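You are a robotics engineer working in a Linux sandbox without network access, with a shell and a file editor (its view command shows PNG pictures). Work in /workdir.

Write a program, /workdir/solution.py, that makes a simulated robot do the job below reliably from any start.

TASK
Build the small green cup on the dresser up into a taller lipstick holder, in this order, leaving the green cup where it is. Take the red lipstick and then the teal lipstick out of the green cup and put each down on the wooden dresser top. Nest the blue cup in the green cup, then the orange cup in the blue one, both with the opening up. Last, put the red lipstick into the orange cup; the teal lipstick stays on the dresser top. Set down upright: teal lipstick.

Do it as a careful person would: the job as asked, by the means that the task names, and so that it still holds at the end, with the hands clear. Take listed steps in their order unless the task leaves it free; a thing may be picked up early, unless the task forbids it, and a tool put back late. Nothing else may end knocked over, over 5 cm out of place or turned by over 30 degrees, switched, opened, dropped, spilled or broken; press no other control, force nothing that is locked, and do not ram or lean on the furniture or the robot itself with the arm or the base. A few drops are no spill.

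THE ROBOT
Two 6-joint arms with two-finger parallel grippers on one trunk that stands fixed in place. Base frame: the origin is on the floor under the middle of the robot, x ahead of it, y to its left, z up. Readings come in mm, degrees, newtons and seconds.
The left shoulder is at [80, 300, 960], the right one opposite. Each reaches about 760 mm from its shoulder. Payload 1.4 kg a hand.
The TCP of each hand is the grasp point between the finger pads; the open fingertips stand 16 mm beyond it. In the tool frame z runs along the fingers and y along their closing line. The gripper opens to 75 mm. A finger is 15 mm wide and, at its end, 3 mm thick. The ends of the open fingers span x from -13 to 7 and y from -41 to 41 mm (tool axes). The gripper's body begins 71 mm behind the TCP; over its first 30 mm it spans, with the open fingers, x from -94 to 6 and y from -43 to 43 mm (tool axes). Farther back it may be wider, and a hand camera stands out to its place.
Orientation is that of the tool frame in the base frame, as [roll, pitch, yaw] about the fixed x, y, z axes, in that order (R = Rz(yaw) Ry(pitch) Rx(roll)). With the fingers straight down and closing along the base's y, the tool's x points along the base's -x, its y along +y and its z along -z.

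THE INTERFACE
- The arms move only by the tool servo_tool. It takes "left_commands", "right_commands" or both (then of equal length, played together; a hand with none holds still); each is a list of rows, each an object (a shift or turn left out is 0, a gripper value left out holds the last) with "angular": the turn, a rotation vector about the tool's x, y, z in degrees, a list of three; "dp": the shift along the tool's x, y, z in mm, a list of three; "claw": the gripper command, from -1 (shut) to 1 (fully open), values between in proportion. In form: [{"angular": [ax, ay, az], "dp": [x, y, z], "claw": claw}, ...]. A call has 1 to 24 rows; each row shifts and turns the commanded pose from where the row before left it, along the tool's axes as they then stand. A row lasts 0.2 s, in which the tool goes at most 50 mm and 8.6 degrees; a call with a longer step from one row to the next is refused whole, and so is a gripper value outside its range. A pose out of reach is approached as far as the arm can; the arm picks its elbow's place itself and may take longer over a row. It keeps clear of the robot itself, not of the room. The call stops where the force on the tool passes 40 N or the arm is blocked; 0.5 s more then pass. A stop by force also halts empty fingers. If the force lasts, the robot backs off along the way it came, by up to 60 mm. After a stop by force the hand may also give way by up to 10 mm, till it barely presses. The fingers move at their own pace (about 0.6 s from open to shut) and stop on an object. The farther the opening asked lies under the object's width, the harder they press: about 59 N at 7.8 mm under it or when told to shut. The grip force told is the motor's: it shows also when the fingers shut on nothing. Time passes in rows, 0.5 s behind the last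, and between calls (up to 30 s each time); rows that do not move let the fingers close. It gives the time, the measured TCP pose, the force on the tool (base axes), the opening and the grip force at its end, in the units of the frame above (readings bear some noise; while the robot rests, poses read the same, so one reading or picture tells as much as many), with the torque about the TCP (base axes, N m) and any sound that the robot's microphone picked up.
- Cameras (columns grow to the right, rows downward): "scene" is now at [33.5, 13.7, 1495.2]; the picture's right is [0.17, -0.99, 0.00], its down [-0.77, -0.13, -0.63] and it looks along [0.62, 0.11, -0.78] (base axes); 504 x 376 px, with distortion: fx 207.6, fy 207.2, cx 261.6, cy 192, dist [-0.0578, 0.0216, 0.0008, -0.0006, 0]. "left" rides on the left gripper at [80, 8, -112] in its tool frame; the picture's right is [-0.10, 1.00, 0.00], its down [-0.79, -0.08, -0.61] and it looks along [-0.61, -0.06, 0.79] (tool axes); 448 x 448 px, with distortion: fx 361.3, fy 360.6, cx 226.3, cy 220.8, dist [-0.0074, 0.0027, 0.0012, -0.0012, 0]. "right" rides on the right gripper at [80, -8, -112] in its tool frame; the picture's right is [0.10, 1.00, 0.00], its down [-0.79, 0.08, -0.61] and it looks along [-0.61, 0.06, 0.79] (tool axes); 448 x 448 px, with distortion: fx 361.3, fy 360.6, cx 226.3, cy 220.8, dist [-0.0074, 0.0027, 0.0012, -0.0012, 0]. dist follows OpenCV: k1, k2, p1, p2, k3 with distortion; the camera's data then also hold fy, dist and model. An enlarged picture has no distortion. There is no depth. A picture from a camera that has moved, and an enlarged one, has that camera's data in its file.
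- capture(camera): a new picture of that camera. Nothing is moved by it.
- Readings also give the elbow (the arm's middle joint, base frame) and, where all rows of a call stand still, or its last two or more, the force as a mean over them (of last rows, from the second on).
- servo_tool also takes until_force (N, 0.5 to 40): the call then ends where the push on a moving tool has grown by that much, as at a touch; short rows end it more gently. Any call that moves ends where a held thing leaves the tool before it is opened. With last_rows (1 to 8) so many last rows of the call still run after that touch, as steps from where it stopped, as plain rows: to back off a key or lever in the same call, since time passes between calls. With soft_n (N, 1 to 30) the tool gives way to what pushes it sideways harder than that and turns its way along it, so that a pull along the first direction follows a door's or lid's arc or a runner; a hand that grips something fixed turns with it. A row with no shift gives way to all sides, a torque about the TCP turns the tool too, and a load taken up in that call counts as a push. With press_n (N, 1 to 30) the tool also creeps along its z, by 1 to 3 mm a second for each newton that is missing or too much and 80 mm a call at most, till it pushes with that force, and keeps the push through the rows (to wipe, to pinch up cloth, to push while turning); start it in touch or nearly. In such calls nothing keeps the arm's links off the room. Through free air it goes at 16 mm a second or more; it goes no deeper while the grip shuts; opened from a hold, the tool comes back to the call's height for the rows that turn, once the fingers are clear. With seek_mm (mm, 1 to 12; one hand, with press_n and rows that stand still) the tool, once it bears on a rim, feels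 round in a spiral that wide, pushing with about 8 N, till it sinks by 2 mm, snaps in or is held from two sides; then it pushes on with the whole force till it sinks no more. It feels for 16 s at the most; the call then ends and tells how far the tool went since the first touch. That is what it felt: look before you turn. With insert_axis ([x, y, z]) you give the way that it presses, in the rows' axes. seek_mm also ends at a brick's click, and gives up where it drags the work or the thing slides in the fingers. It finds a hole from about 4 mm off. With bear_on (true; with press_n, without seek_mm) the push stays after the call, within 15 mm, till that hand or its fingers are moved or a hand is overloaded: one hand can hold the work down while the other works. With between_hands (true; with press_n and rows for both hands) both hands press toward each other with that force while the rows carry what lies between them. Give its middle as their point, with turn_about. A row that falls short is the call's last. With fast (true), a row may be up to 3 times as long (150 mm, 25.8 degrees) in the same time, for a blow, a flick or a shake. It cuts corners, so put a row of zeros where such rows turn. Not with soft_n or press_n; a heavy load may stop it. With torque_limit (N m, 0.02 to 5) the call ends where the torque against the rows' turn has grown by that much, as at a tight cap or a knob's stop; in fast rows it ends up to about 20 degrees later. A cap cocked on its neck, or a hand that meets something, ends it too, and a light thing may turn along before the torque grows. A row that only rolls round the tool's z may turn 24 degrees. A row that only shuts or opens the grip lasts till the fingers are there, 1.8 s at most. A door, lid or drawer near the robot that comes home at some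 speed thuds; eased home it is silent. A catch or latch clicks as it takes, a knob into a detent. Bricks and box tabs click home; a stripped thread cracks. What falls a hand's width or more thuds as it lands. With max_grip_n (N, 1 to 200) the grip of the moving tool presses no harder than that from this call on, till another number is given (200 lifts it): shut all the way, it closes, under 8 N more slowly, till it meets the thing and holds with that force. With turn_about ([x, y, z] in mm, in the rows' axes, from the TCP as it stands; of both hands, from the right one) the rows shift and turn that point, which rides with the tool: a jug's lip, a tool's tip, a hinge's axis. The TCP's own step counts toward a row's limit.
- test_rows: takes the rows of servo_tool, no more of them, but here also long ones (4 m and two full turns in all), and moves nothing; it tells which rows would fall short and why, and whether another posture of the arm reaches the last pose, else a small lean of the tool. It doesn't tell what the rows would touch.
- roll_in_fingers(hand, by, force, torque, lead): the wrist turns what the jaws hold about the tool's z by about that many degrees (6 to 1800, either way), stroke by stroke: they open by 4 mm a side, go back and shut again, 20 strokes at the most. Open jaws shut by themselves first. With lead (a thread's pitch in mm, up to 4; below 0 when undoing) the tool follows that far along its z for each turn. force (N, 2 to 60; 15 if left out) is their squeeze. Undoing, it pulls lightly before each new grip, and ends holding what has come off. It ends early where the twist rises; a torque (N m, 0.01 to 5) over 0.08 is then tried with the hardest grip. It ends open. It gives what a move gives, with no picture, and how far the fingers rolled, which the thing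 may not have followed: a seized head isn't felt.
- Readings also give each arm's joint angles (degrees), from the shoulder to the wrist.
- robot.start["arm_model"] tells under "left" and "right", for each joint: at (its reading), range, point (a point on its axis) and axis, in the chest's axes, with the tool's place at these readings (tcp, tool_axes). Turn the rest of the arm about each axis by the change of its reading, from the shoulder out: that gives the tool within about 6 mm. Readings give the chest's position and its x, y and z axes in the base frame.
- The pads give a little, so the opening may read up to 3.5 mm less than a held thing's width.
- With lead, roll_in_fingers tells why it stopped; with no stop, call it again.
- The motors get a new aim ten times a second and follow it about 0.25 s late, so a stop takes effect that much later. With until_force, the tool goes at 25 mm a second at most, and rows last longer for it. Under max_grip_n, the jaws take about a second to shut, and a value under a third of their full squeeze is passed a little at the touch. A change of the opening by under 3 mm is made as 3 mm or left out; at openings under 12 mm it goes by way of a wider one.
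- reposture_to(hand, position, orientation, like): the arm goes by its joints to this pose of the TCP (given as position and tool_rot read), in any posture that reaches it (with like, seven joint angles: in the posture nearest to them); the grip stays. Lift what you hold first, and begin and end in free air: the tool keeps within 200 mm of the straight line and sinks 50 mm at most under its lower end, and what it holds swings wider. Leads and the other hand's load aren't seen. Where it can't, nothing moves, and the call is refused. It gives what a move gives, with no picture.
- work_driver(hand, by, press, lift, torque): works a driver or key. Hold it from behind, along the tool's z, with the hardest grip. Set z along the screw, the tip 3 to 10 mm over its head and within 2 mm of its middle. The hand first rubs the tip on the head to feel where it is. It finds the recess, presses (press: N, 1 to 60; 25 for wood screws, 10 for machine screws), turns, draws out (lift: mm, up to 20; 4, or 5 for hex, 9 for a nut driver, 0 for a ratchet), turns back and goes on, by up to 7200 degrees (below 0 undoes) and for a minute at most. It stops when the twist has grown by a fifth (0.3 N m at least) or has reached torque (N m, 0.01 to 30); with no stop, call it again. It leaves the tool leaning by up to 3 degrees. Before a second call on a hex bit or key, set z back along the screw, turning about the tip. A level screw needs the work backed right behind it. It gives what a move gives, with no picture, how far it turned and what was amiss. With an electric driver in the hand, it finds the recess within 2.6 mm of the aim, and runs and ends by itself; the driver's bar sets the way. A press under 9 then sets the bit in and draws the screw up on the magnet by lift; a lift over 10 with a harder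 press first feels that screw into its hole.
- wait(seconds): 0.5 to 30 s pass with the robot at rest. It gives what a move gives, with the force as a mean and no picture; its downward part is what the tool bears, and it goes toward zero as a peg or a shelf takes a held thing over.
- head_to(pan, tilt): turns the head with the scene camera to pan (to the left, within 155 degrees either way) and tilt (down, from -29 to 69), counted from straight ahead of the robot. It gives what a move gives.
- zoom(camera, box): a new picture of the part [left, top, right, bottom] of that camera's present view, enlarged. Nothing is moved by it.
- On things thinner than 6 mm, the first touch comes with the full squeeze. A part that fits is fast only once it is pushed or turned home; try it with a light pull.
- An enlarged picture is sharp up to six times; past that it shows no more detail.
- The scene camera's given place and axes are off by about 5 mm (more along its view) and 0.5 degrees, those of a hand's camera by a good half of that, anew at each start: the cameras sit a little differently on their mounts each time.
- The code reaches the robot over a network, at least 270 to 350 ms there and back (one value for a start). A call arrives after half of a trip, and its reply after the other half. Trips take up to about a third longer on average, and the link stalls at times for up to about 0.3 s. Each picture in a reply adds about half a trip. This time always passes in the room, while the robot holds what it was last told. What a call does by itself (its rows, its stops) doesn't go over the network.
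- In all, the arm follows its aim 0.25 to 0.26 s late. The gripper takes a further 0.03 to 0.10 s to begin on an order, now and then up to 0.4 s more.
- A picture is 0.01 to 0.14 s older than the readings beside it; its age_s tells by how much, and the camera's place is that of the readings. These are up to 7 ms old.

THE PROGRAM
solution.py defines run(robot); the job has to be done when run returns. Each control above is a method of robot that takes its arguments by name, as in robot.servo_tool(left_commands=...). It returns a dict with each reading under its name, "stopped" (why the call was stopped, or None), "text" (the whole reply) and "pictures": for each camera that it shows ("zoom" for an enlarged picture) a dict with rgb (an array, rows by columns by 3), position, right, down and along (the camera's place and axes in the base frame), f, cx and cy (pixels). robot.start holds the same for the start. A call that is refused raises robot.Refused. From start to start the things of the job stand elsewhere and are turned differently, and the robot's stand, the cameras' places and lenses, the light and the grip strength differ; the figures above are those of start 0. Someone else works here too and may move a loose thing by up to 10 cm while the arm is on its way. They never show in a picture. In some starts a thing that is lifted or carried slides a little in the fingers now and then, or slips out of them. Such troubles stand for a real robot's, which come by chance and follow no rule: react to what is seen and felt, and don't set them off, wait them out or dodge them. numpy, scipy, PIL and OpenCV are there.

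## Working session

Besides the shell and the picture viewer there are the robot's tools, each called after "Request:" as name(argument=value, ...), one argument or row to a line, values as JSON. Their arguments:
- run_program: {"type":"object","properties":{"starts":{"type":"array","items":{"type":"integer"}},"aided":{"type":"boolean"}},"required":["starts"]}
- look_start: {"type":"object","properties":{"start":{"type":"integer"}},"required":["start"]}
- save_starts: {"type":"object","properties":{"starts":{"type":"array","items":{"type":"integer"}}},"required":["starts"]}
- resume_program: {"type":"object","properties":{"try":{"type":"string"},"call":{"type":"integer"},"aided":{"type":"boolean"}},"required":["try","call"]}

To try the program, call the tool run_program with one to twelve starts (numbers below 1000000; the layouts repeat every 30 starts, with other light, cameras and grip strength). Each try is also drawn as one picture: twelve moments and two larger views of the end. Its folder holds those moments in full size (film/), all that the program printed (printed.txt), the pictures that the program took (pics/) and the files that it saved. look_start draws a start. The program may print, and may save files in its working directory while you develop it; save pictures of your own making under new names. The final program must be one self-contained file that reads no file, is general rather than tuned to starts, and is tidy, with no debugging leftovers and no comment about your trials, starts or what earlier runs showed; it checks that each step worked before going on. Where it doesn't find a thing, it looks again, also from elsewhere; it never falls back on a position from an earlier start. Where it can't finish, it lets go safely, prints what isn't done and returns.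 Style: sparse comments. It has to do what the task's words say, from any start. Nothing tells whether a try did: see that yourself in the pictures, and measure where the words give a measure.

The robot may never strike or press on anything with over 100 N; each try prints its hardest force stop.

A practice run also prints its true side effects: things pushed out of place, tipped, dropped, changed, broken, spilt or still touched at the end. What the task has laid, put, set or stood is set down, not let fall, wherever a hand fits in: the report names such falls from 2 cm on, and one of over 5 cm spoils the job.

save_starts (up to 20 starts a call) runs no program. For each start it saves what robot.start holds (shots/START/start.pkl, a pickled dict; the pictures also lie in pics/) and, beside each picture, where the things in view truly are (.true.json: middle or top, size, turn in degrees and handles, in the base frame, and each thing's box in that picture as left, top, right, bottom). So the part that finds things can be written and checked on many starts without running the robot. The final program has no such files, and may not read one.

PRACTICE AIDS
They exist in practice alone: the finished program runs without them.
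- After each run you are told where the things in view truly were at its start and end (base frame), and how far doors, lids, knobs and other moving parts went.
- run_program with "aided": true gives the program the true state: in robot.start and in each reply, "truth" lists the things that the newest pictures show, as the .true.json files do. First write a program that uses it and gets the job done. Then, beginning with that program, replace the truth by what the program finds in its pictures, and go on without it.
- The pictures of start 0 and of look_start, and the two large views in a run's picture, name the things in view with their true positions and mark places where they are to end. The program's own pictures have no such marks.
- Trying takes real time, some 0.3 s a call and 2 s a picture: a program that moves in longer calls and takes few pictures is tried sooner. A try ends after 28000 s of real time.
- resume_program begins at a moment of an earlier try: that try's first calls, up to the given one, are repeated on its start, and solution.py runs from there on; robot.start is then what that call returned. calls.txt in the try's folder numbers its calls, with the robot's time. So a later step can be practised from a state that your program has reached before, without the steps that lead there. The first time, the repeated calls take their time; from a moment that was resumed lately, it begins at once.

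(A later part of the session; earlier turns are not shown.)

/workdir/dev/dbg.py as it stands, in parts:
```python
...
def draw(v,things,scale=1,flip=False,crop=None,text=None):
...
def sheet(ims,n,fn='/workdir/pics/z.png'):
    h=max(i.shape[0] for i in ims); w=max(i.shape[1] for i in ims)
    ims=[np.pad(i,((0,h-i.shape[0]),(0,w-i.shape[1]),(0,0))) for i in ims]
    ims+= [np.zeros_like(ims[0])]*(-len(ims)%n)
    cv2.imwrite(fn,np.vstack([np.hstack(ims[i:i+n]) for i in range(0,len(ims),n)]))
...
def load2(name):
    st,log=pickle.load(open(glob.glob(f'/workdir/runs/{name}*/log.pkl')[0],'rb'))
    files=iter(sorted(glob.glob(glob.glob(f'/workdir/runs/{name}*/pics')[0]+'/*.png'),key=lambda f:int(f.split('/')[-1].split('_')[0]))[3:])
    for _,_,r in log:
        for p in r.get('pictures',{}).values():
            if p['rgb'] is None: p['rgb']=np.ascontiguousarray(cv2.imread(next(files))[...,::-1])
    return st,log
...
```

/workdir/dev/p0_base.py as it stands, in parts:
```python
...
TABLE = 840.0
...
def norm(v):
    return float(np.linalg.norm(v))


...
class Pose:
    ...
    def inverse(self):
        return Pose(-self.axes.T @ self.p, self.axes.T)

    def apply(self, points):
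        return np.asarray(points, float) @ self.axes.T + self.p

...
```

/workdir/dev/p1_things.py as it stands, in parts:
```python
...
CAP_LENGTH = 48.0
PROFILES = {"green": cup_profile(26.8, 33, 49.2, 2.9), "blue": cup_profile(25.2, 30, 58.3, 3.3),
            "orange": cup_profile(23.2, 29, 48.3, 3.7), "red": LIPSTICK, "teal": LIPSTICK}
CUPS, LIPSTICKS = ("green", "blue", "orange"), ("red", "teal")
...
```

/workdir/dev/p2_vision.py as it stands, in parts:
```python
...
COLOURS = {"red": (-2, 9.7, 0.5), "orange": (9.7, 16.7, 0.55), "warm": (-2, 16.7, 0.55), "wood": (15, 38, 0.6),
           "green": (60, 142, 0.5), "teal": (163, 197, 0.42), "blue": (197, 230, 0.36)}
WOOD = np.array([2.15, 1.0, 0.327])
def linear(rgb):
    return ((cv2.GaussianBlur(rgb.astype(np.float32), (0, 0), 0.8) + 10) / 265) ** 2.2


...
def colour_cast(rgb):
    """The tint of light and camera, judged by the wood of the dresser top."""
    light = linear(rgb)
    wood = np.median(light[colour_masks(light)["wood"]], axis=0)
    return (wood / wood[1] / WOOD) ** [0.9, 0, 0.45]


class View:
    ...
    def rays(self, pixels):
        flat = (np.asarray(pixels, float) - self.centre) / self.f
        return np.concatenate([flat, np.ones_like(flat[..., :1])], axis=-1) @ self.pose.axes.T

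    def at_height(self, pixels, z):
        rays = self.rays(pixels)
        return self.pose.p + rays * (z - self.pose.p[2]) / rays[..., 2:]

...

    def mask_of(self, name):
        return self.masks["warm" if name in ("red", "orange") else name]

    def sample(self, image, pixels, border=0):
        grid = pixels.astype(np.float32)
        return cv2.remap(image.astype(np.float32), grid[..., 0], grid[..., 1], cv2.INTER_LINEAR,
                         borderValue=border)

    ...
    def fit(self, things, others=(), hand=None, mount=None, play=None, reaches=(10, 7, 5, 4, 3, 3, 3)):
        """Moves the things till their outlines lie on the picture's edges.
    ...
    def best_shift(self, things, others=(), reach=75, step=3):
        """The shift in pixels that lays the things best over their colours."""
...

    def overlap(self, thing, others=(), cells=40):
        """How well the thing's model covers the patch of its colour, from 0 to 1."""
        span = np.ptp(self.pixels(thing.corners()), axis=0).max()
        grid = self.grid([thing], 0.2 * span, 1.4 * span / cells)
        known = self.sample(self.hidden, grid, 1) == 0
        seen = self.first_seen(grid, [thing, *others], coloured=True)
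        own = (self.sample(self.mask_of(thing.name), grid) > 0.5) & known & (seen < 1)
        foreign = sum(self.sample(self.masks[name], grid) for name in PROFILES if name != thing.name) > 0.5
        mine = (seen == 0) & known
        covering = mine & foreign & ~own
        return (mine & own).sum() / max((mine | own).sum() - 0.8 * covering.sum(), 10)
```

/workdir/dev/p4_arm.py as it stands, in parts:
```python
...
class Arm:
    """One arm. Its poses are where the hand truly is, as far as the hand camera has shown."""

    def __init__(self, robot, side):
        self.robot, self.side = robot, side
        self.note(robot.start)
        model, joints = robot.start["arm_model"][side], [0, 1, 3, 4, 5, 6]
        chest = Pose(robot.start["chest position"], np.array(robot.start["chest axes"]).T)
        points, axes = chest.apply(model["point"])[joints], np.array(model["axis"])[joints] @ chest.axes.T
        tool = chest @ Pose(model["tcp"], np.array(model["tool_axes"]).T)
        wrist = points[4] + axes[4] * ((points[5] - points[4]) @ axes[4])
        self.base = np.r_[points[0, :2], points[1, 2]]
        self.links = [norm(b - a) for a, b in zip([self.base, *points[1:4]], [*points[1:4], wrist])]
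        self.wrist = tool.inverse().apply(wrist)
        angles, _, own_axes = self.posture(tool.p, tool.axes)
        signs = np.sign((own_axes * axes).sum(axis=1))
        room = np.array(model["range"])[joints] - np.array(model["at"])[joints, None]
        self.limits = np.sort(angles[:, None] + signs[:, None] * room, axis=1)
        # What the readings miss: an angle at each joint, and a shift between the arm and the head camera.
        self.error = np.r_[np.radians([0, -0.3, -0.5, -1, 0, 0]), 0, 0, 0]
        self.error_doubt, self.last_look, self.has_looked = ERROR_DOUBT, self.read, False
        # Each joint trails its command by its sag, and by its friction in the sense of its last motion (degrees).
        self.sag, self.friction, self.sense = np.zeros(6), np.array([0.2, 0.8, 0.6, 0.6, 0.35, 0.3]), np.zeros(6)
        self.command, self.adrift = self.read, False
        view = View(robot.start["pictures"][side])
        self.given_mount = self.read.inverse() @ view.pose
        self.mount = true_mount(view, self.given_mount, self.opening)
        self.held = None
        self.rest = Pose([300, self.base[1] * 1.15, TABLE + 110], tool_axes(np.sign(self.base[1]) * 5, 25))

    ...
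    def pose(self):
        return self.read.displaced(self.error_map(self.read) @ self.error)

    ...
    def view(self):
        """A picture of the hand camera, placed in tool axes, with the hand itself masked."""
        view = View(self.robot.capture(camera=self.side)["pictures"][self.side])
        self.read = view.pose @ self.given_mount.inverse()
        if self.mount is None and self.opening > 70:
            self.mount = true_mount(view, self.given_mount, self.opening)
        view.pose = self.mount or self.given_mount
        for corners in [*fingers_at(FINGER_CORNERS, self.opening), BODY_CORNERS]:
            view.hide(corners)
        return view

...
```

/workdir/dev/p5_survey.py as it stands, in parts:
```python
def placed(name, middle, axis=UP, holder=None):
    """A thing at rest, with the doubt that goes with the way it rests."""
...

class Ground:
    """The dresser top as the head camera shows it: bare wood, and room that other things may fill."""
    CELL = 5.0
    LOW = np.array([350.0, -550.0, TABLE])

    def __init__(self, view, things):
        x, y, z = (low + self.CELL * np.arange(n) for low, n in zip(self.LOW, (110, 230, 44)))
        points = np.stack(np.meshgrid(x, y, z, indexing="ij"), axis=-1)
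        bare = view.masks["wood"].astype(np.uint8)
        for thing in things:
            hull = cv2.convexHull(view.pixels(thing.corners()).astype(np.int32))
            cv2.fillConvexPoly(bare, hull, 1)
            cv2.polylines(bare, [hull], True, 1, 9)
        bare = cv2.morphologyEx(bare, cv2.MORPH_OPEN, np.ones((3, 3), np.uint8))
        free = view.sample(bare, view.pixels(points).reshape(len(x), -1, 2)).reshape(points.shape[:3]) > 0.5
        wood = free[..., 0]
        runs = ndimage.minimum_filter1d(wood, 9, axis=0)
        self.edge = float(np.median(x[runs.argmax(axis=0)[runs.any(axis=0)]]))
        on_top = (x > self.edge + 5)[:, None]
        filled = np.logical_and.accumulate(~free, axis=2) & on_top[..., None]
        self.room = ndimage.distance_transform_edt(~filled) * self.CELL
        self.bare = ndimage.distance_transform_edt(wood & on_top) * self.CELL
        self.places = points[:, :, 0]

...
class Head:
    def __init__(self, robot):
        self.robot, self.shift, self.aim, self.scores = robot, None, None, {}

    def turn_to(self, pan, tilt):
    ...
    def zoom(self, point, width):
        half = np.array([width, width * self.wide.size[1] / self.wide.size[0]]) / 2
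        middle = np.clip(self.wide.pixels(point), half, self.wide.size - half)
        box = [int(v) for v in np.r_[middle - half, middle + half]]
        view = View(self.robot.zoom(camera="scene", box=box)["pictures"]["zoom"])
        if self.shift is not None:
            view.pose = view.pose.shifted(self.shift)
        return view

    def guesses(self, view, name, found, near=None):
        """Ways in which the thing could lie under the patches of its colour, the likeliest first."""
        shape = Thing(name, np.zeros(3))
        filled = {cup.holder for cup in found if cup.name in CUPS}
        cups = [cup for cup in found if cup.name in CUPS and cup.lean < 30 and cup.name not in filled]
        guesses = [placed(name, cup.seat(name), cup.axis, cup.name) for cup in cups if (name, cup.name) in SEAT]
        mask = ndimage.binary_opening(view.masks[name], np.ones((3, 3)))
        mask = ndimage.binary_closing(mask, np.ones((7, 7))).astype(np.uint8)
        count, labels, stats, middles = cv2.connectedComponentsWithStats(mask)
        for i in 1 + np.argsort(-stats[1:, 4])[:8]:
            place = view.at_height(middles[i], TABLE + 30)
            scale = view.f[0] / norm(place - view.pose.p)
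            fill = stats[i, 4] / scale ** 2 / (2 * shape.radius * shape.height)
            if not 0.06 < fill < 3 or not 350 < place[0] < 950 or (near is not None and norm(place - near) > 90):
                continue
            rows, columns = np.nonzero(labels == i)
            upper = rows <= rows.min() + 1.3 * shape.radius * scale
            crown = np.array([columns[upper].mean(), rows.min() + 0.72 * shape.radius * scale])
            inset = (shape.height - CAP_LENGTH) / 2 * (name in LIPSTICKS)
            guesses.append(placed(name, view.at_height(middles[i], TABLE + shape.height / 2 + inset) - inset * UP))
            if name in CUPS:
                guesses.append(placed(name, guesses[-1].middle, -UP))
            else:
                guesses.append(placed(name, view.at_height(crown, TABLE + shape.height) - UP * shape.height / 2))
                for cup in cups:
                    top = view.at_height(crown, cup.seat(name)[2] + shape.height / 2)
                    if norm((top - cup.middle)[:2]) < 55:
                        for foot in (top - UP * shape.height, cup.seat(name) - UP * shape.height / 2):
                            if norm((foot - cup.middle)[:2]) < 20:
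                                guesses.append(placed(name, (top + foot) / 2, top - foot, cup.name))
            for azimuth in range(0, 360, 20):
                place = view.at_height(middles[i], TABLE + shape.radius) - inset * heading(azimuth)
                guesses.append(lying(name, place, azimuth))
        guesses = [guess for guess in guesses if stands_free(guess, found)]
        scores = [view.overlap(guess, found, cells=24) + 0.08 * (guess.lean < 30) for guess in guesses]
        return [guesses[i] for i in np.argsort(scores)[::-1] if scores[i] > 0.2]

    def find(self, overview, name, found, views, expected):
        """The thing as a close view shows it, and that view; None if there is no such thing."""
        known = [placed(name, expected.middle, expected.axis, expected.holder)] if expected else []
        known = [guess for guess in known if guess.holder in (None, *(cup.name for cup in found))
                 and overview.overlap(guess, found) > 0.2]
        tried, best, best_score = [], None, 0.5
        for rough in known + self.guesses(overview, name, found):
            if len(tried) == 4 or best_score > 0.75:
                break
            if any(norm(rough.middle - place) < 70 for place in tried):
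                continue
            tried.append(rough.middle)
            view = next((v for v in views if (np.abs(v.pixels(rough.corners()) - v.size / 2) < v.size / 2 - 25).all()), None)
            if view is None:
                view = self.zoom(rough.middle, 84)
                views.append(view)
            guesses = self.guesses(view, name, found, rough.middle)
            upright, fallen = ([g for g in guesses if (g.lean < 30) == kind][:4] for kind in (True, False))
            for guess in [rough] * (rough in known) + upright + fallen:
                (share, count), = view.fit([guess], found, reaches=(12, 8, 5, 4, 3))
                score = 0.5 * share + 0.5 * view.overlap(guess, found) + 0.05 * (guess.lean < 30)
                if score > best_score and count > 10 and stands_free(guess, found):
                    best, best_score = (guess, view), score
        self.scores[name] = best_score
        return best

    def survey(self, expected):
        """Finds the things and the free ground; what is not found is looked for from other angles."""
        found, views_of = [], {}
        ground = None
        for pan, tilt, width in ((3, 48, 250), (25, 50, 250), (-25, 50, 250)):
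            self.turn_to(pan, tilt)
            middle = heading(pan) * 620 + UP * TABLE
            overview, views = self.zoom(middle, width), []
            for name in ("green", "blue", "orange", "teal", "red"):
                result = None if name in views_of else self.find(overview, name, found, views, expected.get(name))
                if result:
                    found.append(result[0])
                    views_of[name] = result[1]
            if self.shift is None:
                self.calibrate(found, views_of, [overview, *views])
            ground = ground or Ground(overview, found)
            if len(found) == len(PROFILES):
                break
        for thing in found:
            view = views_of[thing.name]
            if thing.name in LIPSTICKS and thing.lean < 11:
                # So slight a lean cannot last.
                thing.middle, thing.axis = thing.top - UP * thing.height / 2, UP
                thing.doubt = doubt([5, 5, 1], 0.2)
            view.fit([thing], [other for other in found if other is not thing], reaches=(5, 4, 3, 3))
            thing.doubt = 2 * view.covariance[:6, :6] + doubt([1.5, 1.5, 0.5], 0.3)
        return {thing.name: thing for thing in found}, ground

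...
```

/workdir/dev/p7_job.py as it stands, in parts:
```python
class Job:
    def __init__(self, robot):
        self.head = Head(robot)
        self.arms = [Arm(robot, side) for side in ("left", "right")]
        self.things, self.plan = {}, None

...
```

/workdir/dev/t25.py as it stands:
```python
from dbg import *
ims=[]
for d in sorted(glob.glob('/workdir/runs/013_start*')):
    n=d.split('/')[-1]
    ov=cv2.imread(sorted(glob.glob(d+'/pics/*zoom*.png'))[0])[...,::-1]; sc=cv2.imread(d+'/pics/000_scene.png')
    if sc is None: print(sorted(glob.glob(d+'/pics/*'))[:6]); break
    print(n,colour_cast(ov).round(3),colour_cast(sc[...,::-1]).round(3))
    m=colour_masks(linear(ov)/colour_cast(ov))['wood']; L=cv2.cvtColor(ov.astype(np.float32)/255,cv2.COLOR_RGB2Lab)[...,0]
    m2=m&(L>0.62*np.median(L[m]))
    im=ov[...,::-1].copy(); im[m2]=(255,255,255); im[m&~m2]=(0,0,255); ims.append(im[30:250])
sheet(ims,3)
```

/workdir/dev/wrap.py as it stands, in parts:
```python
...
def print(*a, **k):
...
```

View /workdir/pics/z.png

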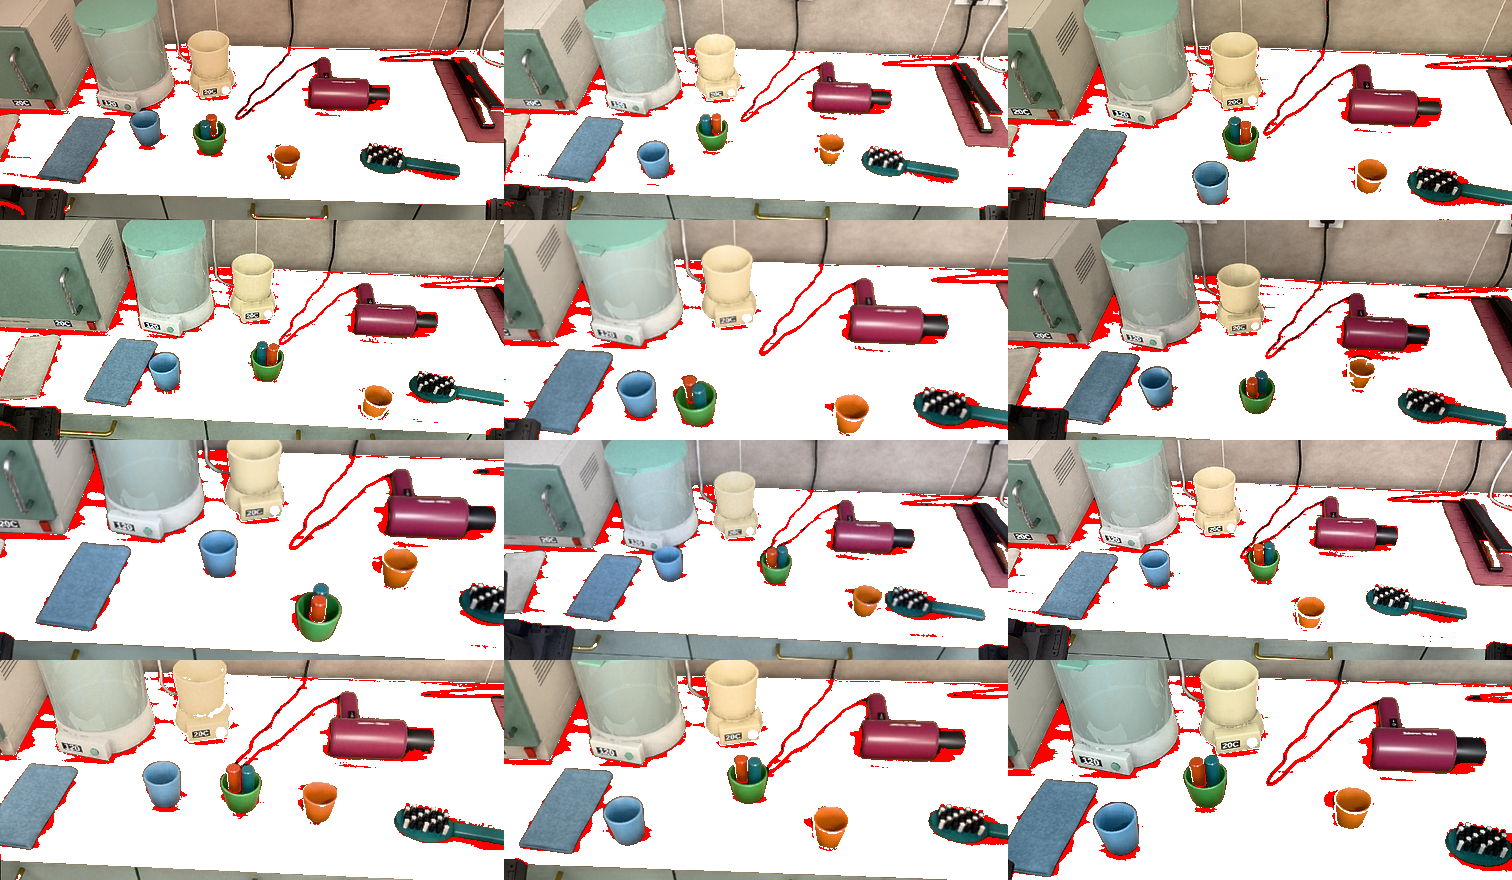

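```bash
cd /workdir/dev; python3 - <<'E'
s=open('p5_survey.py').read()
s=s.replace('''        bare = view.masks["wood"].astype(np.uint8)
''','''        light = view.lab[..., 0]
        cable = light < 0.62 * ndimage.grey_closing(light, 7)
        bare = (view.masks["wood"] & ~cable & (light > 0.4 * np.median(light[view.masks["wood"]]))).astype(np.uint8)
''')
open('p5_survey.py','w').write(s)
E
sed -i 's/m2=m&(L>0.62\*np.median(L\[m\]))/m2=m\&(L>0.4*np.median(L[m]))\&(L>0.62*ndimage.grey_closing(L,7))/' t25.py; python3 t25.py >/dev/null; python3 - <<'E'
import cv2
im=cv2.imread('/workdir/pics/z.png'); cv2.imwrite('/workdir/pics/z.png',im[:440])
E
```

```text
(no output)
```

View /workdir/pics/z.png

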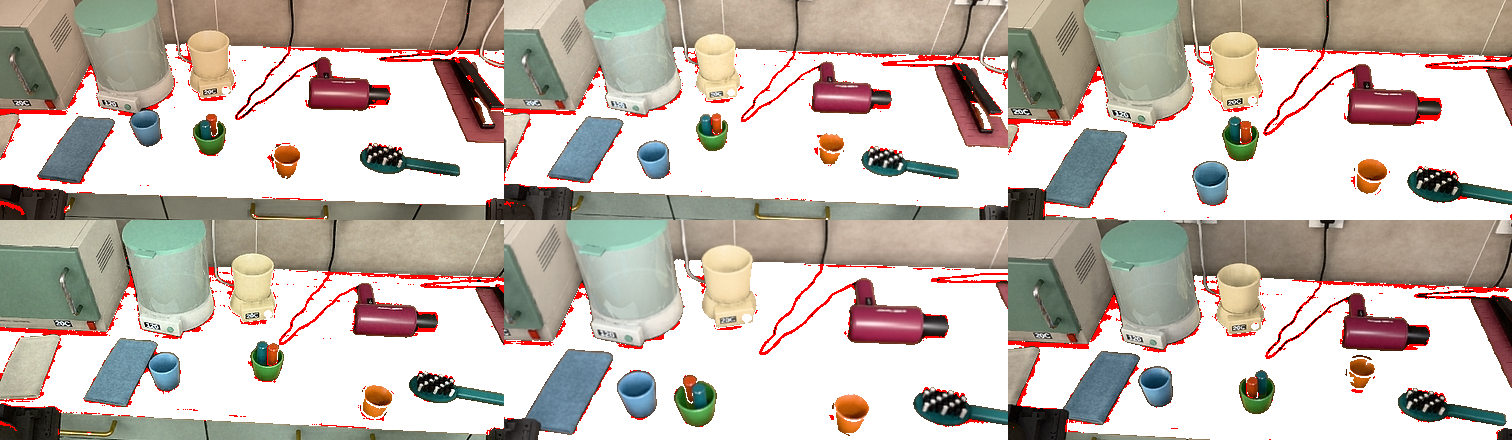

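```bash
cd /workdir/dev; python3 - <<'E'
s=open('p5_survey.py').read()
s=s.replace('light < 0.62 * ndimage','light < 0.57 * ndimage')
s=s.replace('''    def __init__(self, robot):
        self.robot, self.shift, self.aim, self.scores = robot, None, None, {}
''','''    def __init__(self, robot, cast):
        self.robot, self.cast, self.shift, self.aim, self.scores = robot, cast, None, None, {}
''')
s=s.replace('''["pictures"]["zoom"])''','''["pictures"]["zoom"], self.cast)''')
a=s.index('        mask = ndimage.binary_opening(view.masks[name]'); b=s.index('            inset = (shape.height - CAP_LENGTH)')
s=s[:a]+'''        for middle, crown in patches(view, shape):
            place = view.at_height(middle, TABLE + 30)
            if not 380 < place[0] < 950 or abs(place[1]) > 600 or (near is not None and norm(place - near) > 90):
                continue
'''+s[b:]
s=s.replace('middles[i]','middle')
s=s.replace('''class Ground:''','''def patches(view, shape):
    """The middle and the upper end, in pixels, of each patch that has the thing's colour and about its size."""
    mask = cv2.morphologyEx(view.masks[shape.name].astype(np.uint8), cv2.MORPH_OPEN, np.ones((3, 3), np.uint8))
    labels, _ = ndimage.label(ndimage.binary_closing(mask, np.ones((5, 5))))
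    size = shape.radius * view.f[0] / norm(view.at_height(view.size / 2, TABLE) - view.pose.p)
    core, around = (cv2.GaussianBlur(mask.astype(np.float32), (0, 0), size * k) for k in (0.55, 1.3))
    fullness = core - around
    peaks = np.argwhere((fullness == ndimage.maximum_filter(fullness, int(1.2 * size) + 2)) & (fullness > 0.06))
    pixels = np.argwhere(labels)
    for peak in sorted(peaks, key=lambda at: -fullness[tuple(at)])[:10]:
        near = pixels[np.linalg.norm(pixels - peak, axis=1) < 0.75 * size * shape.height / shape.radius]
        owners = labels[tuple(near.T)]
        if len(owners):
            rows, columns = near[owners == np.bincount(owners).argmax()].T
            middle = np.array([columns.mean(), rows.mean()])
            crown = np.array([columns[rows <= rows.min() + 1.3 * size].mean(), rows.min() + 0.72 * size])
            yield middle, crown
            if shape.name in CUPS and norm(middle - peak[::-1]) > 0.2 * size:
                yield peak[::-1], crown


class Ground:''')
s=s.replace('tried, best, best_score = [], None, 0.5','tried, best, best_score = [], None, 0.58')
open('p5_survey.py','w').write(s)
s=open('p4_arm.py').read()
s=s.replace('''    def __init__(self, robot, side):
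        self.robot, self.side = robot, side
''','''    def __init__(self, robot, side, cast):
        self.robot, self.side, self.cast = robot, side, cast
''').replace('["pictures"][self.side])','["pictures"][self.side], self.cast)')
open('p4_arm.py','w').write(s)
s=open('p7_job.py').read()
s=s.replace('''        self.head = Head(robot)
        self.arms = [Arm(robot, side) for side in ("left", "right")]
''','''        cast = colour_cast(robot.start["pictures"]["scene"]["rgb"])
        self.head = Head(robot, cast)
        # The hand cameras share the light, but not the head camera's own tint.
        self.arms = [Arm(robot, side, np.sqrt(cast)) for side in ("left", "right")]
''')
open('p7_job.py','w').write(s)
E
cat > t26.py <<'E'
# offline surveys on logged pictures: t26.py PATTERN part fresh
from dbg import *
import time
class Fake:
    def __init__(s,wide,zooms): s.wide,s.zooms,s.n,s.pans=wide,zooms,0,0
    def head_to(s,**k): s.pans+=1
    def wait(s,**k): pass
    def capture(s,camera): return {'pictures':{'scene':s.wide}}
    def zoom(s,camera,box):
        s.n+=1; w=s.wide; k=504/(box[2]-box[0]); f=w['f']*k
        p=dict(position=w['position'],right=w['right'],down=w['down'],along=w['along'],f=f,cx=(w['cx']-box[0])*k,cy=(w['cy']-box[1])*k)
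        K=lambda q:np.array([[q['f'],0,q['cx']],[0,q.get('fy',q['f']),q['cy']],[0,0,1]])@np.array([q['right'],q['down'],q['along']])
        out=np.zeros((376,504,3),np.uint8)
        for z in sorted(s.zooms,key=lambda z:z['f']):
            if z['f']>1.3*f: continue
            H=K(p)@np.linalg.inv(K(z)); m=cv2.warpPerspective(np.ones((376,504),np.uint8),H,(504,376),flags=cv2.INTER_NEAREST)>0
            out[m]=cv2.warpPerspective(z['rgb'],H,(504,376),flags=cv2.INTER_CUBIC,borderMode=cv2.BORDER_REPLICATE)[m]
        p['rgb']=out; return {'pictures':{'zoom':p}}
def surveys(name):
    st,log=load2(name); out=[]; wide=None; first=None; prev=None
    for i,l in enumerate(log):
        if l[0]=='head_to': aim=l[1]
        if l[0]=='capture' and l[1]['camera']=='scene' and aim['pan']==3: wide=l[2]['pictures']['scene']
        if l[0]=='zoom' and aim['pan']==3:
            if prev!='zoom' or l[1]['box'][2]-l[1]['box'][0]>200: out.append((i,wide,[]))
            out[-1][2].append(l[2]['pictures']['zoom'])
        prev=l[0]
    return st,out
if __name__=='__main__':
  for d in sorted(glob.glob('/workdir/runs/'+sys.argv[1]+'*/log.pkl'))[int(sys.argv[2])::2]:
    name=d.split('/')[-2]; st,S=surveys(name); shift=None
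    if name[-4:] in('3009','3013'): S=S[:1]
    for i,wide,zs in S:
        R=Fake(wide,zs); h=Head(R,colour_cast(st['pictures']['scene']['rgb'])); h.shift=shift; t=time.time()
        th,g=h.survey({}); shift=h.shift
        print(name[-9:],i,f'z{R.n} p{R.pans} {time.time()-t:.0f}s',' '.join(f"{n[0]}{'' if not t.holder else '<'+t.holder[0]}/{t.lean:.0f}/{h.scores[n]:.2f}" for n,t in th.items()),'MISSING' if len(th)<5 else '',flush=True)
E
export OMP_NUM_THREADS=1 OPENBLAS_NUM_THREADS=1; (python3 t26.py '01[23]' 0 > /tmp/a0 2>&1 &  python3 t26.py '01[23]' 1 > /tmp/a1 2>&1; wait); cat /tmp/a0 /tmp/a1 | awk '{bad=0; for(i=6;i<=NF;i++){n=split($i,a,"/"); if(a[3]<0.75||a[2]>8)bad=1}; if(bad)print}'; cat /tmp/a0 /tmp/a1 | wc -l; head -7 /tmp/a0
```

```text
12_start1 95 z11 p3 2s b/0/0.60 o/0/1.02 t/0/0.89 r/0/0.87 MISSING
12_start1 132 z12 p3 3s o/83/0.65 t/0/0.90 r/0/0.87 MISSING
12_start1 165 z12 p3 3s o/0/0.59 t/0/0.91 r<o/0/0.64 MISSING
2_start24 32 z4 p1 1s g/0/0.92 b/0/0.92 o/0/0.98 t<g/27/1.00 r/0/0.89 
2_start24 100 z10 p3 2s b/0/0.62 o/0/0.98 t/0/0.88 r/0/0.89 MISSING
2_start24 134 z9 p3 2s b/0/0.61 o<b/1/0.85 t/0/0.88 r/0/0.89 MISSING
2_start24 164 z9 p3 2s b/0/0.60 o<b/1/0.76 t/0/0.87 r<o/0/0.88 MISSING
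12_start3 91 z9 p3 2s b/85/0.60 o/0/1.00 t/0/0.92 r/0/1.00 MISSING
12_start3 125 z11 p3 3s o/83/0.64 t/0/0.92 r/0/1.00 b/0/0.59 MISSING
12_start3 162 z14 p3 4s t/0/0.92 MISSING
12_start5 86 z10 p3 2s b/0/0.74 o/0/0.98 t/0/0.83 r/0/0.85 MISSING
12_start5 125 z12 p3 3s o/82/0.76 t/0/0.85 r/0/0.86 MISSING
12_start5 159 z11 p3 3s o/84/0.68 t/0/0.85 MISSING
12_start7 5 z5 p1 2s g/0/0.74 b/0/0.79 o/0/0.95 t<g/0/0.60 r<g/0/0.99 
12_start7 99 z11 p3 3s b/0/0.59 o/0/0.98 t/0/0.93 r/0/0.89 MISSING
12_start7 130 z12 p3 3s o/83/0.60 t/0/0.91 r/0/0.91 MISSING
12_start7 162 z14 p3 3s o/83/0.59 t/0/0.91 MISSING
start3000 114 z11 p3 3s o/83/0.63 t/0/0.86 r/0/0.86 b/0/0.59 MISSING
start3000 141 z9 p3 2s b/0/0.59 o<b/3/0.78 t/0/0.84 r<o/0/0.92 MISSING
start3008 128 z8 p3 2s b/0/0.58 o<b/3/0.88 t/0/0.88 r/0/0.88 MISSING
start3008 154 z9 p3 2s b/0/0.58 o<b/3/0.78 t/0/0.88 r<o/0/0.93 MISSING
start3010 91 z10 p3 3s b/0/0.60 o/0/1.00 t/0/0.87 r/0/0.90 MISSING
start3010 122 z11 p3 3s o/84/0.71 t/0/0.86 r/0/0.90 MISSING
start3010 144 z11 p3 4s o/83/0.64 t/0/0.87 MISSING
start3012 5 z6 p1 2s g/0/0.93 b/0/0.98 o/0/1.00 t<g/0/0.69 r<g/0/0.98 
start3012 92 z11 p3 2s b/0/0.62 o/0/0.99 t/0/0.91 r/0/0.91 MISSING
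start3012 124 z13 p3 3s o/83/0.68 t/0/0.91 r/0/0.92 MISSING
start3012 150 z14 p3 5s t/0/0.91 MISSING
start3014 196 z9 p3 3s o/83/0.63 t/0/0.97 r/0/0.90 b/0/0.58 MISSING
start3014 220 z13 p3 5s o/83/0.58 t/0/0.96 MISSING
start3023 125 z12 p3 3s o/83/0.69 t/0/0.90 r/0/0.88 MISSING
start3023 150 z12 p3 4s o/0/0.61 t/0/0.90 r<o/0/0.70 MISSING
2_start18 92 z10 p3 2s b/0/0.62 o/0/1.00 t/0/0.88 r/0/0.92 MISSING
2_start18 124 z11 p3 3s o/83/0.70 t/0/0.89 r/0/0.92 b/0/0.59 MISSING
2_start18 155 z13 p3 4s t/0/0.89 MISSING
2_start23 129 z4 p1 2s g/0/0.83 b<g/2/0.71 o<b/2/0.90 t/0/0.99 r/0/0.96 
2_start23 159 z13 p3 4s t/0/0.99 MISSING
2_start29 89 z10 p3 2s b/85/0.59 o/0/1.00 t/0/0.93 r/0/0.92 MISSING
2_start29 131 z11 p3 3s o/0/0.62 t/0/0.95 r/0/0.91 MISSING
2_start29 158 z13 p3 3s t/0/0.93 MISSING
12_start4 132 z9 p3 3s o/0/0.71 t/0/0.87 r/0/0.90 b/0/0.58 MISSING
12_start4 162 z13 p3 5s o/83/0.65 t/0/0.87 MISSING
12_start6 99 z11 p3 2s b/85/0.61 o/0/1.01 t/0/0.90 r/0/0.90 MISSING
12_start6 131 z12 p3 3s o/83/0.68 t/0/0.90 r/0/0.91 MISSING
12_start6 160 z12 p3 4s o/0/0.65 t/0/0.90 r<o/0/0.68 MISSING
12_start8 68 z5 p1 2s g/85/0.98 b/0/0.99 o/0/1.02 t/0/0.85 r/0/0.87 
start3002 158 z10 p3 3s o/83/0.64 t/0/0.91 r/0/0.92 MISSING
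start3002 184 z14 p3 5s o/83/0.63 t/0/0.91 MISSING
start3011 5 z5 p1 2s g/0/0.91 b/0/0.97 o/0/0.99 t<g/0/0.59 r<g/0/0.99 
start3016 94 z11 p3 3s b/85/0.58 o/0/0.99 t/0/0.93 r/0/0.91 MISSING
start3016 134 z13 p3 4s o/83/0.69 t/0/0.93 r/0/0.91 MISSING
start3016 168 z13 p3 4s o/0/0.58 t/0/0.93 r<o/0/0.63 MISSING
start3026 87 z10 p3 3s b/85/0.62 o/0/1.01 t/0/0.90 r/0/0.92 MISSING
start3026 119 z12 p3 4s o/83/0.69 t/0/0.90 r/0/0.90 MISSING
start3026 144 z12 p3 4s o/0/0.61 t/0/0.89 r<o/0/0.66 MISSING
131
12_start1 5 z4 p1 2s g/0/0.82 b/0/0.82 o/0/0.90 t<g/0/0.78 r<g/0/0.98 
12_start1 33 z5 p1 2s g/0/0.97 b/0/0.91 o/0/1.02 t<g/0/0.92 r/0/0.87 
12_start1 60 z6 p1 2s g/0/1.00 b/0/0.91 o/0/1.02 t/0/0.89 r/0/0.87 
12_start1 95 z11 p3 2s b/0/0.60 o/0/1.02 t/0/0.89 r/0/0.87 MISSING
12_start1 132 z12 p3 3s o/83/0.65 t/0/0.90 r/0/0.87 MISSING
12_start1 165 z12 p3 3s o/0/0.59 t/0/0.91 r<o/0/0.64 MISSING
12_start2 5 z4 p1 2s g/0/0.87 b/0/1.02 o/0/0.98 t<g/0/0.97 r<g/0/1.01 
```

```bash
cd /workdir/dev; python3 - <<'E'
s=open('p2_vision.py').read()
s=s.replace('''    def mask_of(self, name):''','''    def hide_colours(self, names):
        self.hidden[:] = sum(self.masks[name] for name in names) > 0
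        self.hidden = cv2.dilate(cv2.erode(self.hidden, np.ones((3, 3))), np.ones((7, 7)))

    def mask_of(self, name):''').replace("self.hidden[:] = sum(self.masks[name] for name in names) > 0\n        self.hidden = cv2.dilate(cv2.erode(self.hidden, np.ones((3, 3))), np.ones((7, 7)))",
"covered = sum((self.masks[name] for name in names), np.zeros_like(self.hidden))\n        self.hidden = cv2.dilate(cv2.erode(np.minimum(covered, 1), np.ones((3, 3))), np.ones((5, 5)))")
s=s.replace('''    def overlap(self, thing, others=(), cells=40):''','''    def snap(self, thing, others, reach, step):
        """How far the thing has to move across the view to lie best over its colour."""
        pixel, depth = self.pixels(thing.middle), self.pose.inverse().apply(thing.middle)[2]
        return (self.rays(pixel + self.best_shift([thing], others, reach, step)) - self.rays(pixel)) * depth

    def overlap(self, thing, others=(), cells=40):''')
s=s.replace('''        foreign = sum(self.sample(self.masks[name], grid) for name in PROFILES if name != thing.name) > 0.5
        mine = (seen == 0) & known
        covering = mine & foreign & ~own
        return (mine & own).sum() / max((mine | own).sum() - 0.8 * covering.sum(), 10)
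''','''        mine = (seen == 0) & known
        return (mine & own).sum() / max((mine | own).sum(), 10)
''')
open('p2_vision.py','w').write(s)
s=open('p5_survey.py').read()
s=s.replace('''        known = [placed(name, expected.middle''','''        unknown = set(PROFILES) - {name, *(thing.name for thing in found)}
        overview.hide_colours(unknown)
        known = [placed(name, expected.middle''')
s=s.replace('''            guesses = self.guesses(view, name, found, rough.middle)
''','''            view.hide_colours(unknown)
            guesses = self.guesses(view, name, found, rough.middle)
''')
s=s.replace('''                (share, count), = view.fit([guess], found, reaches=(12, 8, 5, 4, 3))
''','''                if name in CUPS and not guess.holder:
                    shift = view.best_shift([guess], found, reach=24, step=2)
                    guess.middle = view.at_height(view.pixels(guess.middle) + shift, guess.middle[2])
                (share, count), = view.fit([guess], found, reaches=(12, 8, 5, 4, 3))
''')
s=s.replace('''            view = views_of[thing.name]
            if thing.name in LIPSTICKS''','''            view = views_of[thing.name]
            view.hide_colours(())
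            if thing.name in LIPSTICKS''')
open('p5_survey.py','w').write(s)
s=open('p2_vision.py').read()
a=s.index('    def snap('); b=s.index('    def overlap(')
open('p2_vision.py','w').write(s[:a]+s[b:])
E
cat > sv.sh <<'E'
export OMP_NUM_THREADS=1 OPENBLAS_NUM_THREADS=1; (python3 t26.py "$1" 0 > /tmp/a0 2>&1 &  python3 t26.py "$1" 1 > /tmp/a1 2>&1; wait); cat /tmp/a0 /tmp/a1 | awk -v T=${2:-0.72} '{bad=0; for(i=6;i<=NF;i++){n=split($i,a,"/"); if(a[3]<T||a[2]>8)bad=1}; if(bad)print}'; cat /tmp/a0 /tmp/a1 | wc -l
E
bash sv.sh '01[23]'
```

```text
2_start24 32 z4 p1 1s g/0/0.98 b/0/0.92 o/0/0.98 t<g/27/0.99 r/0/0.89 
12_start5 58 z6 p1 2s g/0/1.00 b/0/0.95 o/0/0.99 t/0/0.68 r/0/0.85 
12_start8 68 z6 p1 2s g/85/0.98 b/0/0.99 o/0/1.02 t/0/0.75 r/0/0.87 
start3011 5 z11 p3 3s g/0/1.01 b/0/0.97 o/0/0.99 r<g/0/1.01 MISSING
131
```

```bash
cd /workdir/dev; cat > t27.py <<'E'
from t26 import *
ims=[]
for a in sys.argv[1:]:
    name,k,who=a.split(':'); st,S=surveys(name); i,wide,zs=next(s for s in S if s[0]==int(k))
    R=Fake(wide,zs); h=Head(R,colour_cast(st['pictures']['scene']['rgb']))
    fit0=View.fit; seen=[]
    def fit(v,things,others=(),*a,**k):
        m0=things[0].middle.copy(),things[0].lean
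        r=fit0(v,things,others,*a,**k); t=things[0]
        if t.name==who and R.pans==1 and len(seen)<6:
            seen.append(1); txt=f'{t.holder} {t.lean:.0f} sh {r[0][0]:.2f} n{r[0][1]} ov {v.overlap(t,others):.2f}'; print(m0[0].round(),round(m0[1]),t.middle.round(),txt)
            ims.append(draw(v,[t],2,crop=(300,300),text=txt))
        return r
    View.fit=fit; h.survey({}); View.fit=fit0
sheet(ims,6)
E
python3 t27.py 013_start3011:5:teal 012_start5:58:teal 013_start3012:5:teal
```

```text
[ 503. -399.  878.] 0 [ 504. -398.  878.] None 0 sh 0.01 n1 ov 0.25
[ 493. -381.  878.] 0 [ 491. -380.  877.] None 0 sh 0.06 n7 ov 0.22
[ 532. -439.  850.] 90 [ 531. -438.  850.] None 90 sh 0.30 n38 ov 0.66
[ 527. -438.  850.] 90 [ 531. -438.  850.] None 90 sh 0.29 n36 ov 0.68
[ 536. -439.  850.] 90 [ 533. -438.  850.] None 90 sh 0.23 n29 ov 0.68
[ 536. -413.  850.] 90 [ 537. -412.  850.] None 90 sh 0.37 n46 ov 0.47
[567.  49. 878.] 0 [578.  49. 877.] None 0 sh 0.77 n96 ov 0.49
[568.  48. 878.] 0 [578.  49. 877.] None 0 sh 0.78 n97 ov 0.50
[590.  51. 850.] 90 [583.  50. 850.] None 90 sh 0.31 n39 ov 0.50
[591.  46. 850.] 90 [583.  49. 850.] None 90 sh 0.30 n38 ov 0.47
[591.  56. 850.] 90 [583.  51. 850.] None 90 sh 0.30 n38 ov 0.46
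[593.  42. 850.] 90 [589.  45. 850.] None 90 sh 0.14 n17 ov 0.34
[568. -71. 884.] 7 [571. -72. 884.] green 6 sh 0.83 n63 ov 0.76
[573. -71. 884.] 0 [574. -71. 884.] green 1 sh 0.86 n57 ov 0.73
[650. -80. 850.] 90 [650. -79. 850.] None 90 sh 0.08 n7 ov 0.45
[649. -85. 850.] 90 [649. -85. 850.] None 90 sh 0.10 n9 ov 0.43
[624. -85. 850.] 90 [624. -86. 850.] None 90 sh 0.19 n9 ov 0.42
[626. -89. 850.] 90 [628. -85. 850.] None 90 sh 0.28 n21 ov 0.40
```

View /workdir/pics/z.png

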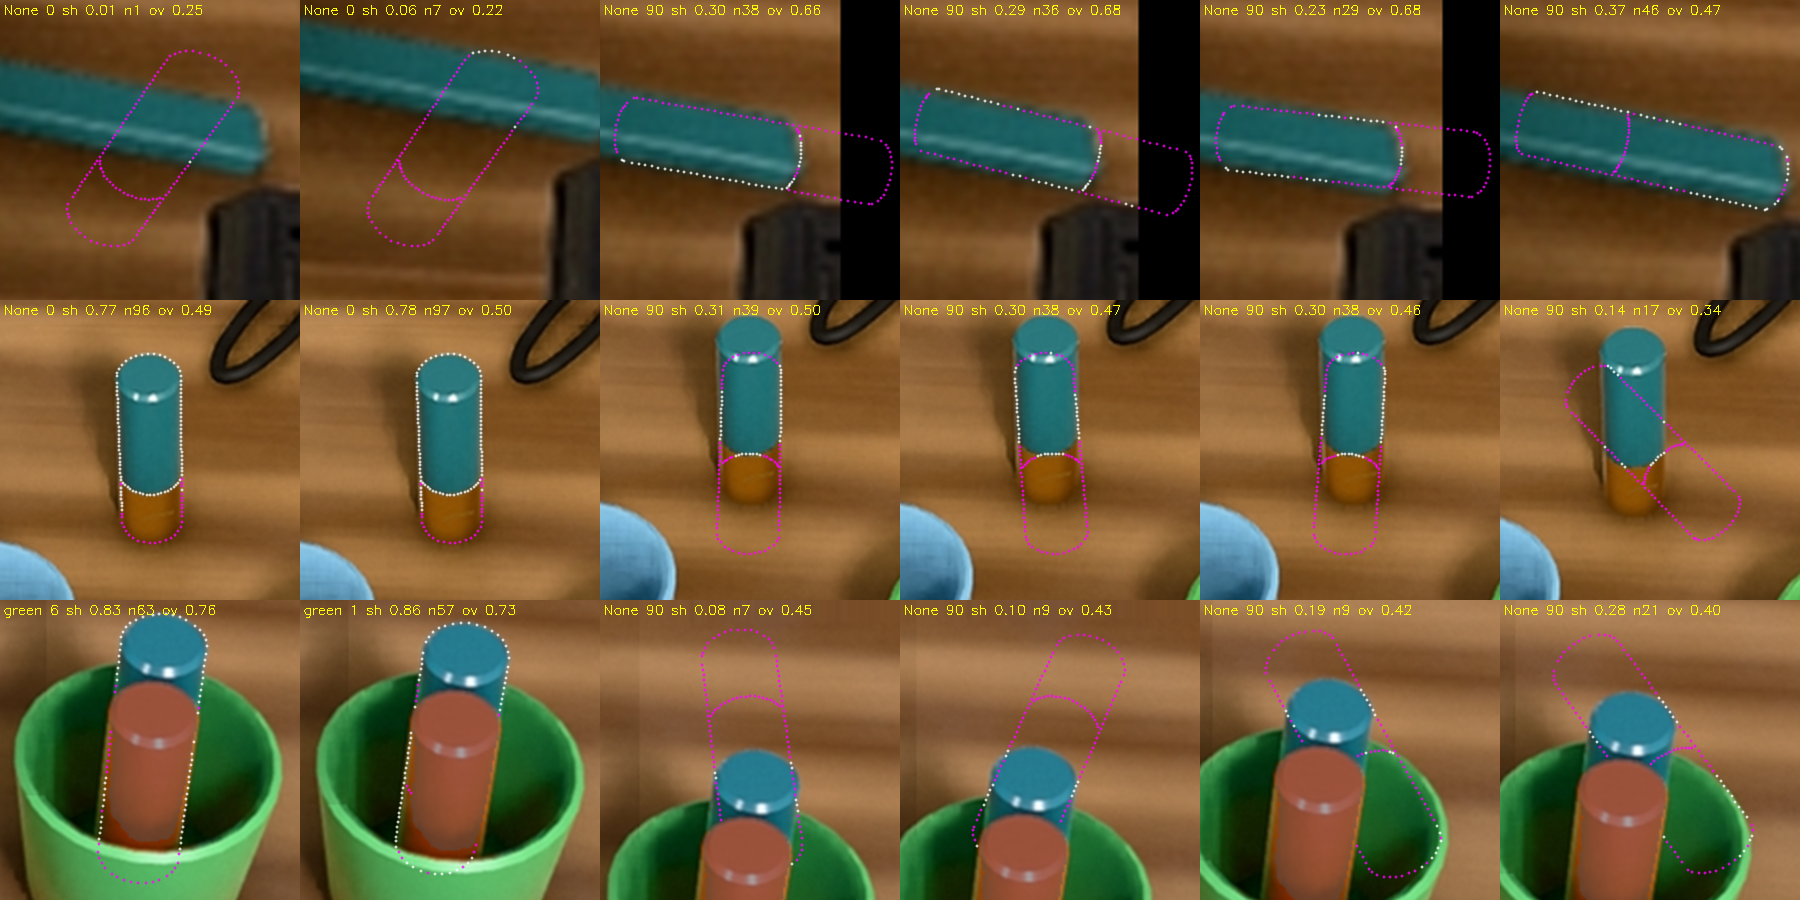

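```bash
cd /workdir/dev; python3 - <<'E'
from t26 import *
for d in sorted(glob.glob('/workdir/runs/01[23]*/log.pkl')):
    name=d.split('/')[-2]; st,S=surveys(name); cast=colour_cast(st['pictures']['scene']['rgb'])
    out=name+' '+str(cast.round(2))
    z=S[0][2][1]; h,s,v=cv2.split(cv2.cvtColor((linear(z['rgb'])/cast).astype(np.float32),cv2.COLOR_RGB2HSV))
    c=np.zeros(h.shape,bool); c[110:260,190:310]=1
    m=ndimage.binary_erosion((h>150)&(h<240)&(s>0.6)&c,iterations=3)
    out+=' teal '+str(np.percentile(h[m],[5,50,95]).round())+str(np.percentile(v[m],[5,50,95]).round(2))
    z=S[0][2][0]; h,s,v=cv2.split(cv2.cvtColor((linear(z['rgb'])/cast).astype(np.float32),cv2.COLOR_RGB2HSV))
    c=np.zeros(h.shape,bool); c[100:250,20:200]=1
    m=ndimage.binary_erosion((h>150)&(h<240)&(s>0.4)&c,iterations=2)
    print(out,'blue',np.percentile(h[m],[2,50,95]).round(),np.percentile(v[m],[5,50,95]).round(2))
E
```

```text
012_start1 [1.04 1.   0.87] teal [174. 184. 188.][0.07 0.2  0.3 ] blue [201. 203. 208.] [0.41 0.48 0.59]
012_start18 [1.08 1.   0.83] teal [183. 189. 192.][0.1  0.33 0.43] blue [206. 208. 211.] [0.31 0.48 0.8 ]
012_start2 [1.02 1.   0.97] teal [190. 194. 198.][0.07 0.23 0.3 ] blue [195. 211. 214.] [0.19 0.4  0.61]
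012_start23 [0.98 1.   0.96] teal [182. 191. 193.][0.1  0.34 0.49] blue [204. 207. 211.] [0.35 0.64 0.93]
012_start24 [1.08 1.   0.8 ] teal [186. 192. 195.][0.07 0.2  0.23] blue [208. 210. 213.] [0.2  0.32 0.5 ]
012_start29 [1.01 1.   0.96] teal [185. 191. 195.][0.08 0.26 0.33] blue [207. 209. 213.] [0.23 0.39 0.67]
012_start3 [0.96 1.   1.05] teal [184. 190. 193.][0.08 0.23 0.37] blue [205. 207. 211.] [0.28 0.41 0.66]
012_start4 [0.99 1.   0.91] teal [177. 186. 190.][0.06 0.18 0.27] blue [205. 206. 210.] [0.14 0.4  0.56]
012_start5 [1.04 1.   0.78] teal [188. 196. 199.][0.07 0.24 0.34] blue [211. 212. 213.] [0.27 0.32 0.41]
012_start6 [1.03 1.   1.  ] teal [178. 187. 190.][0.05 0.18 0.23] blue [204. 206. 210.] [0.19 0.37 0.61]
012_start7 [1.09 1.   1.  ] teal [169. 185. 188.][0.11 0.23 0.4 ] blue [200. 201. 202.] [0.36 0.4  0.49]
012_start8 [1.11 1.   0.83] teal [186. 196. 214.][0.05 0.22 0.93] blue [210. 212. 213.] [0.29 0.34 0.42]
013_start3000 [1.14 1.   0.9 ] teal [184. 189. 191.][0.05 0.16 0.18] blue [206. 208. 211.] [0.17 0.26 0.38]
013_start3002 [0.99 1.   0.97] teal [184. 190. 193.][0.07 0.22 0.29] blue [206. 208. 212.] [0.22 0.43 0.62]
013_start3008 [1.04 1.   0.84] teal [183. 191. 194.][0.05 0.16 0.24] blue [206. 208. 211.] [0.26 0.31 0.38]
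013_start3009 [0.93 1.   0.91] teal [183. 191. 194.][0.07 0.23 0.31] blue [206. 208. 212.] [0.25 0.44 0.65]
013_start3010 [1.02 1.   1.02] teal [181. 189. 192.][0.07 0.23 0.28] blue [190. 207. 211.] [0.19 0.35 0.61]
013_start3011 [1.06 1.   0.88] teal [187. 195. 199.][0.03 0.11 0.19] blue [210. 211. 215.] [0.13 0.29 0.47]
013_start3012 [0.99 1.   1.02] teal [185. 195. 197.][0.09 0.2  0.41] blue [209. 210. 211.] [0.36 0.42 0.5 ]
013_start3013 [0.91 1.   1.17] teal [186. 191. 194.][0.08 0.21 0.31] blue [206. 207. 212.] [0.3  0.38 0.61]
013_start3014 [1.01 1.   1.05] teal [185. 190. 193.][0.07 0.22 0.31] blue [205. 207. 211.] [0.27 0.41 0.6 ]
013_start3016 [1.04 1.   1.03] teal [177. 183. 186.][0.07 0.21 0.3 ] blue [199. 201. 207.] [0.24 0.41 0.59]
013_start3023 [1.08 1.   0.91] teal [185. 191. 193.][0.07 0.22 0.31] blue [207. 208. 212.] [0.22 0.39 0.6 ]
013_start3026 [0.95 1.   0.97] teal [188. 192. 196.][0.05 0.13 0.23] blue [208. 209. 213.] [0.18 0.35 0.57]
```

```bash
cd /workdir/dev; python3 - <<'E'
s=open('p2_vision.py').read()
s=s.replace('"teal": (163, 197, 0.42), "blue": (197, 230, 0.36)','"teal": (160, 203, 0.42), "blue": (194, 230, 0.36)')
s=s.replace('''    def hide_colours(self, names):
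        covered = sum((self.masks[name] for name in names), np.zeros_like(self.hidden))
        self.hidden = cv2.dilate(cv2.erode(np.minimum(covered, 1), np.ones((3, 3))), np.ones((5, 5)))
''','''    def hide_colours(self, names, sought):
        covered = (sum(self.masks[name] for name in names) > 0) & ~self.masks[sought]
        self.hidden = cv2.dilate(cv2.erode(covered.astype(np.uint8), np.ones((3, 3))), np.ones((5, 5)))
''')
open('p2_vision.py','w').write(s)
s=open('p5_survey.py').read()
s=s.replace('hide_colours(unknown)','hide_colours(unknown, name)').replace('view.hide_colours(())','view.hidden[:] = 0')
s=s.replace('+ 0.08 * (guess.lean < 30) for guess','+ 0.1 * (guess.lean < 30) + 0.1 * bool(guess.holder)\n                  for guess').replace('len(tried) == 4','len(tried) == 5')
open('p5_survey.py','w').write(s)
E
bash sv.sh '01[23]' 0.8
```

```text
2_start24 32 z4 p1 1s g/0/0.98 b/0/0.92 o/0/0.98 t<g/27/1.00 r/0/0.89 
12_start7 5 z4 p1 2s g/0/0.79 b/0/0.79 o/0/0.94 t<g/0/0.76 r<g/0/0.98 
12_start8 68 z5 p1 2s g/85/0.98 b/0/0.99 o/0/1.02 t/0/0.89 r/0/0.87 
131
```

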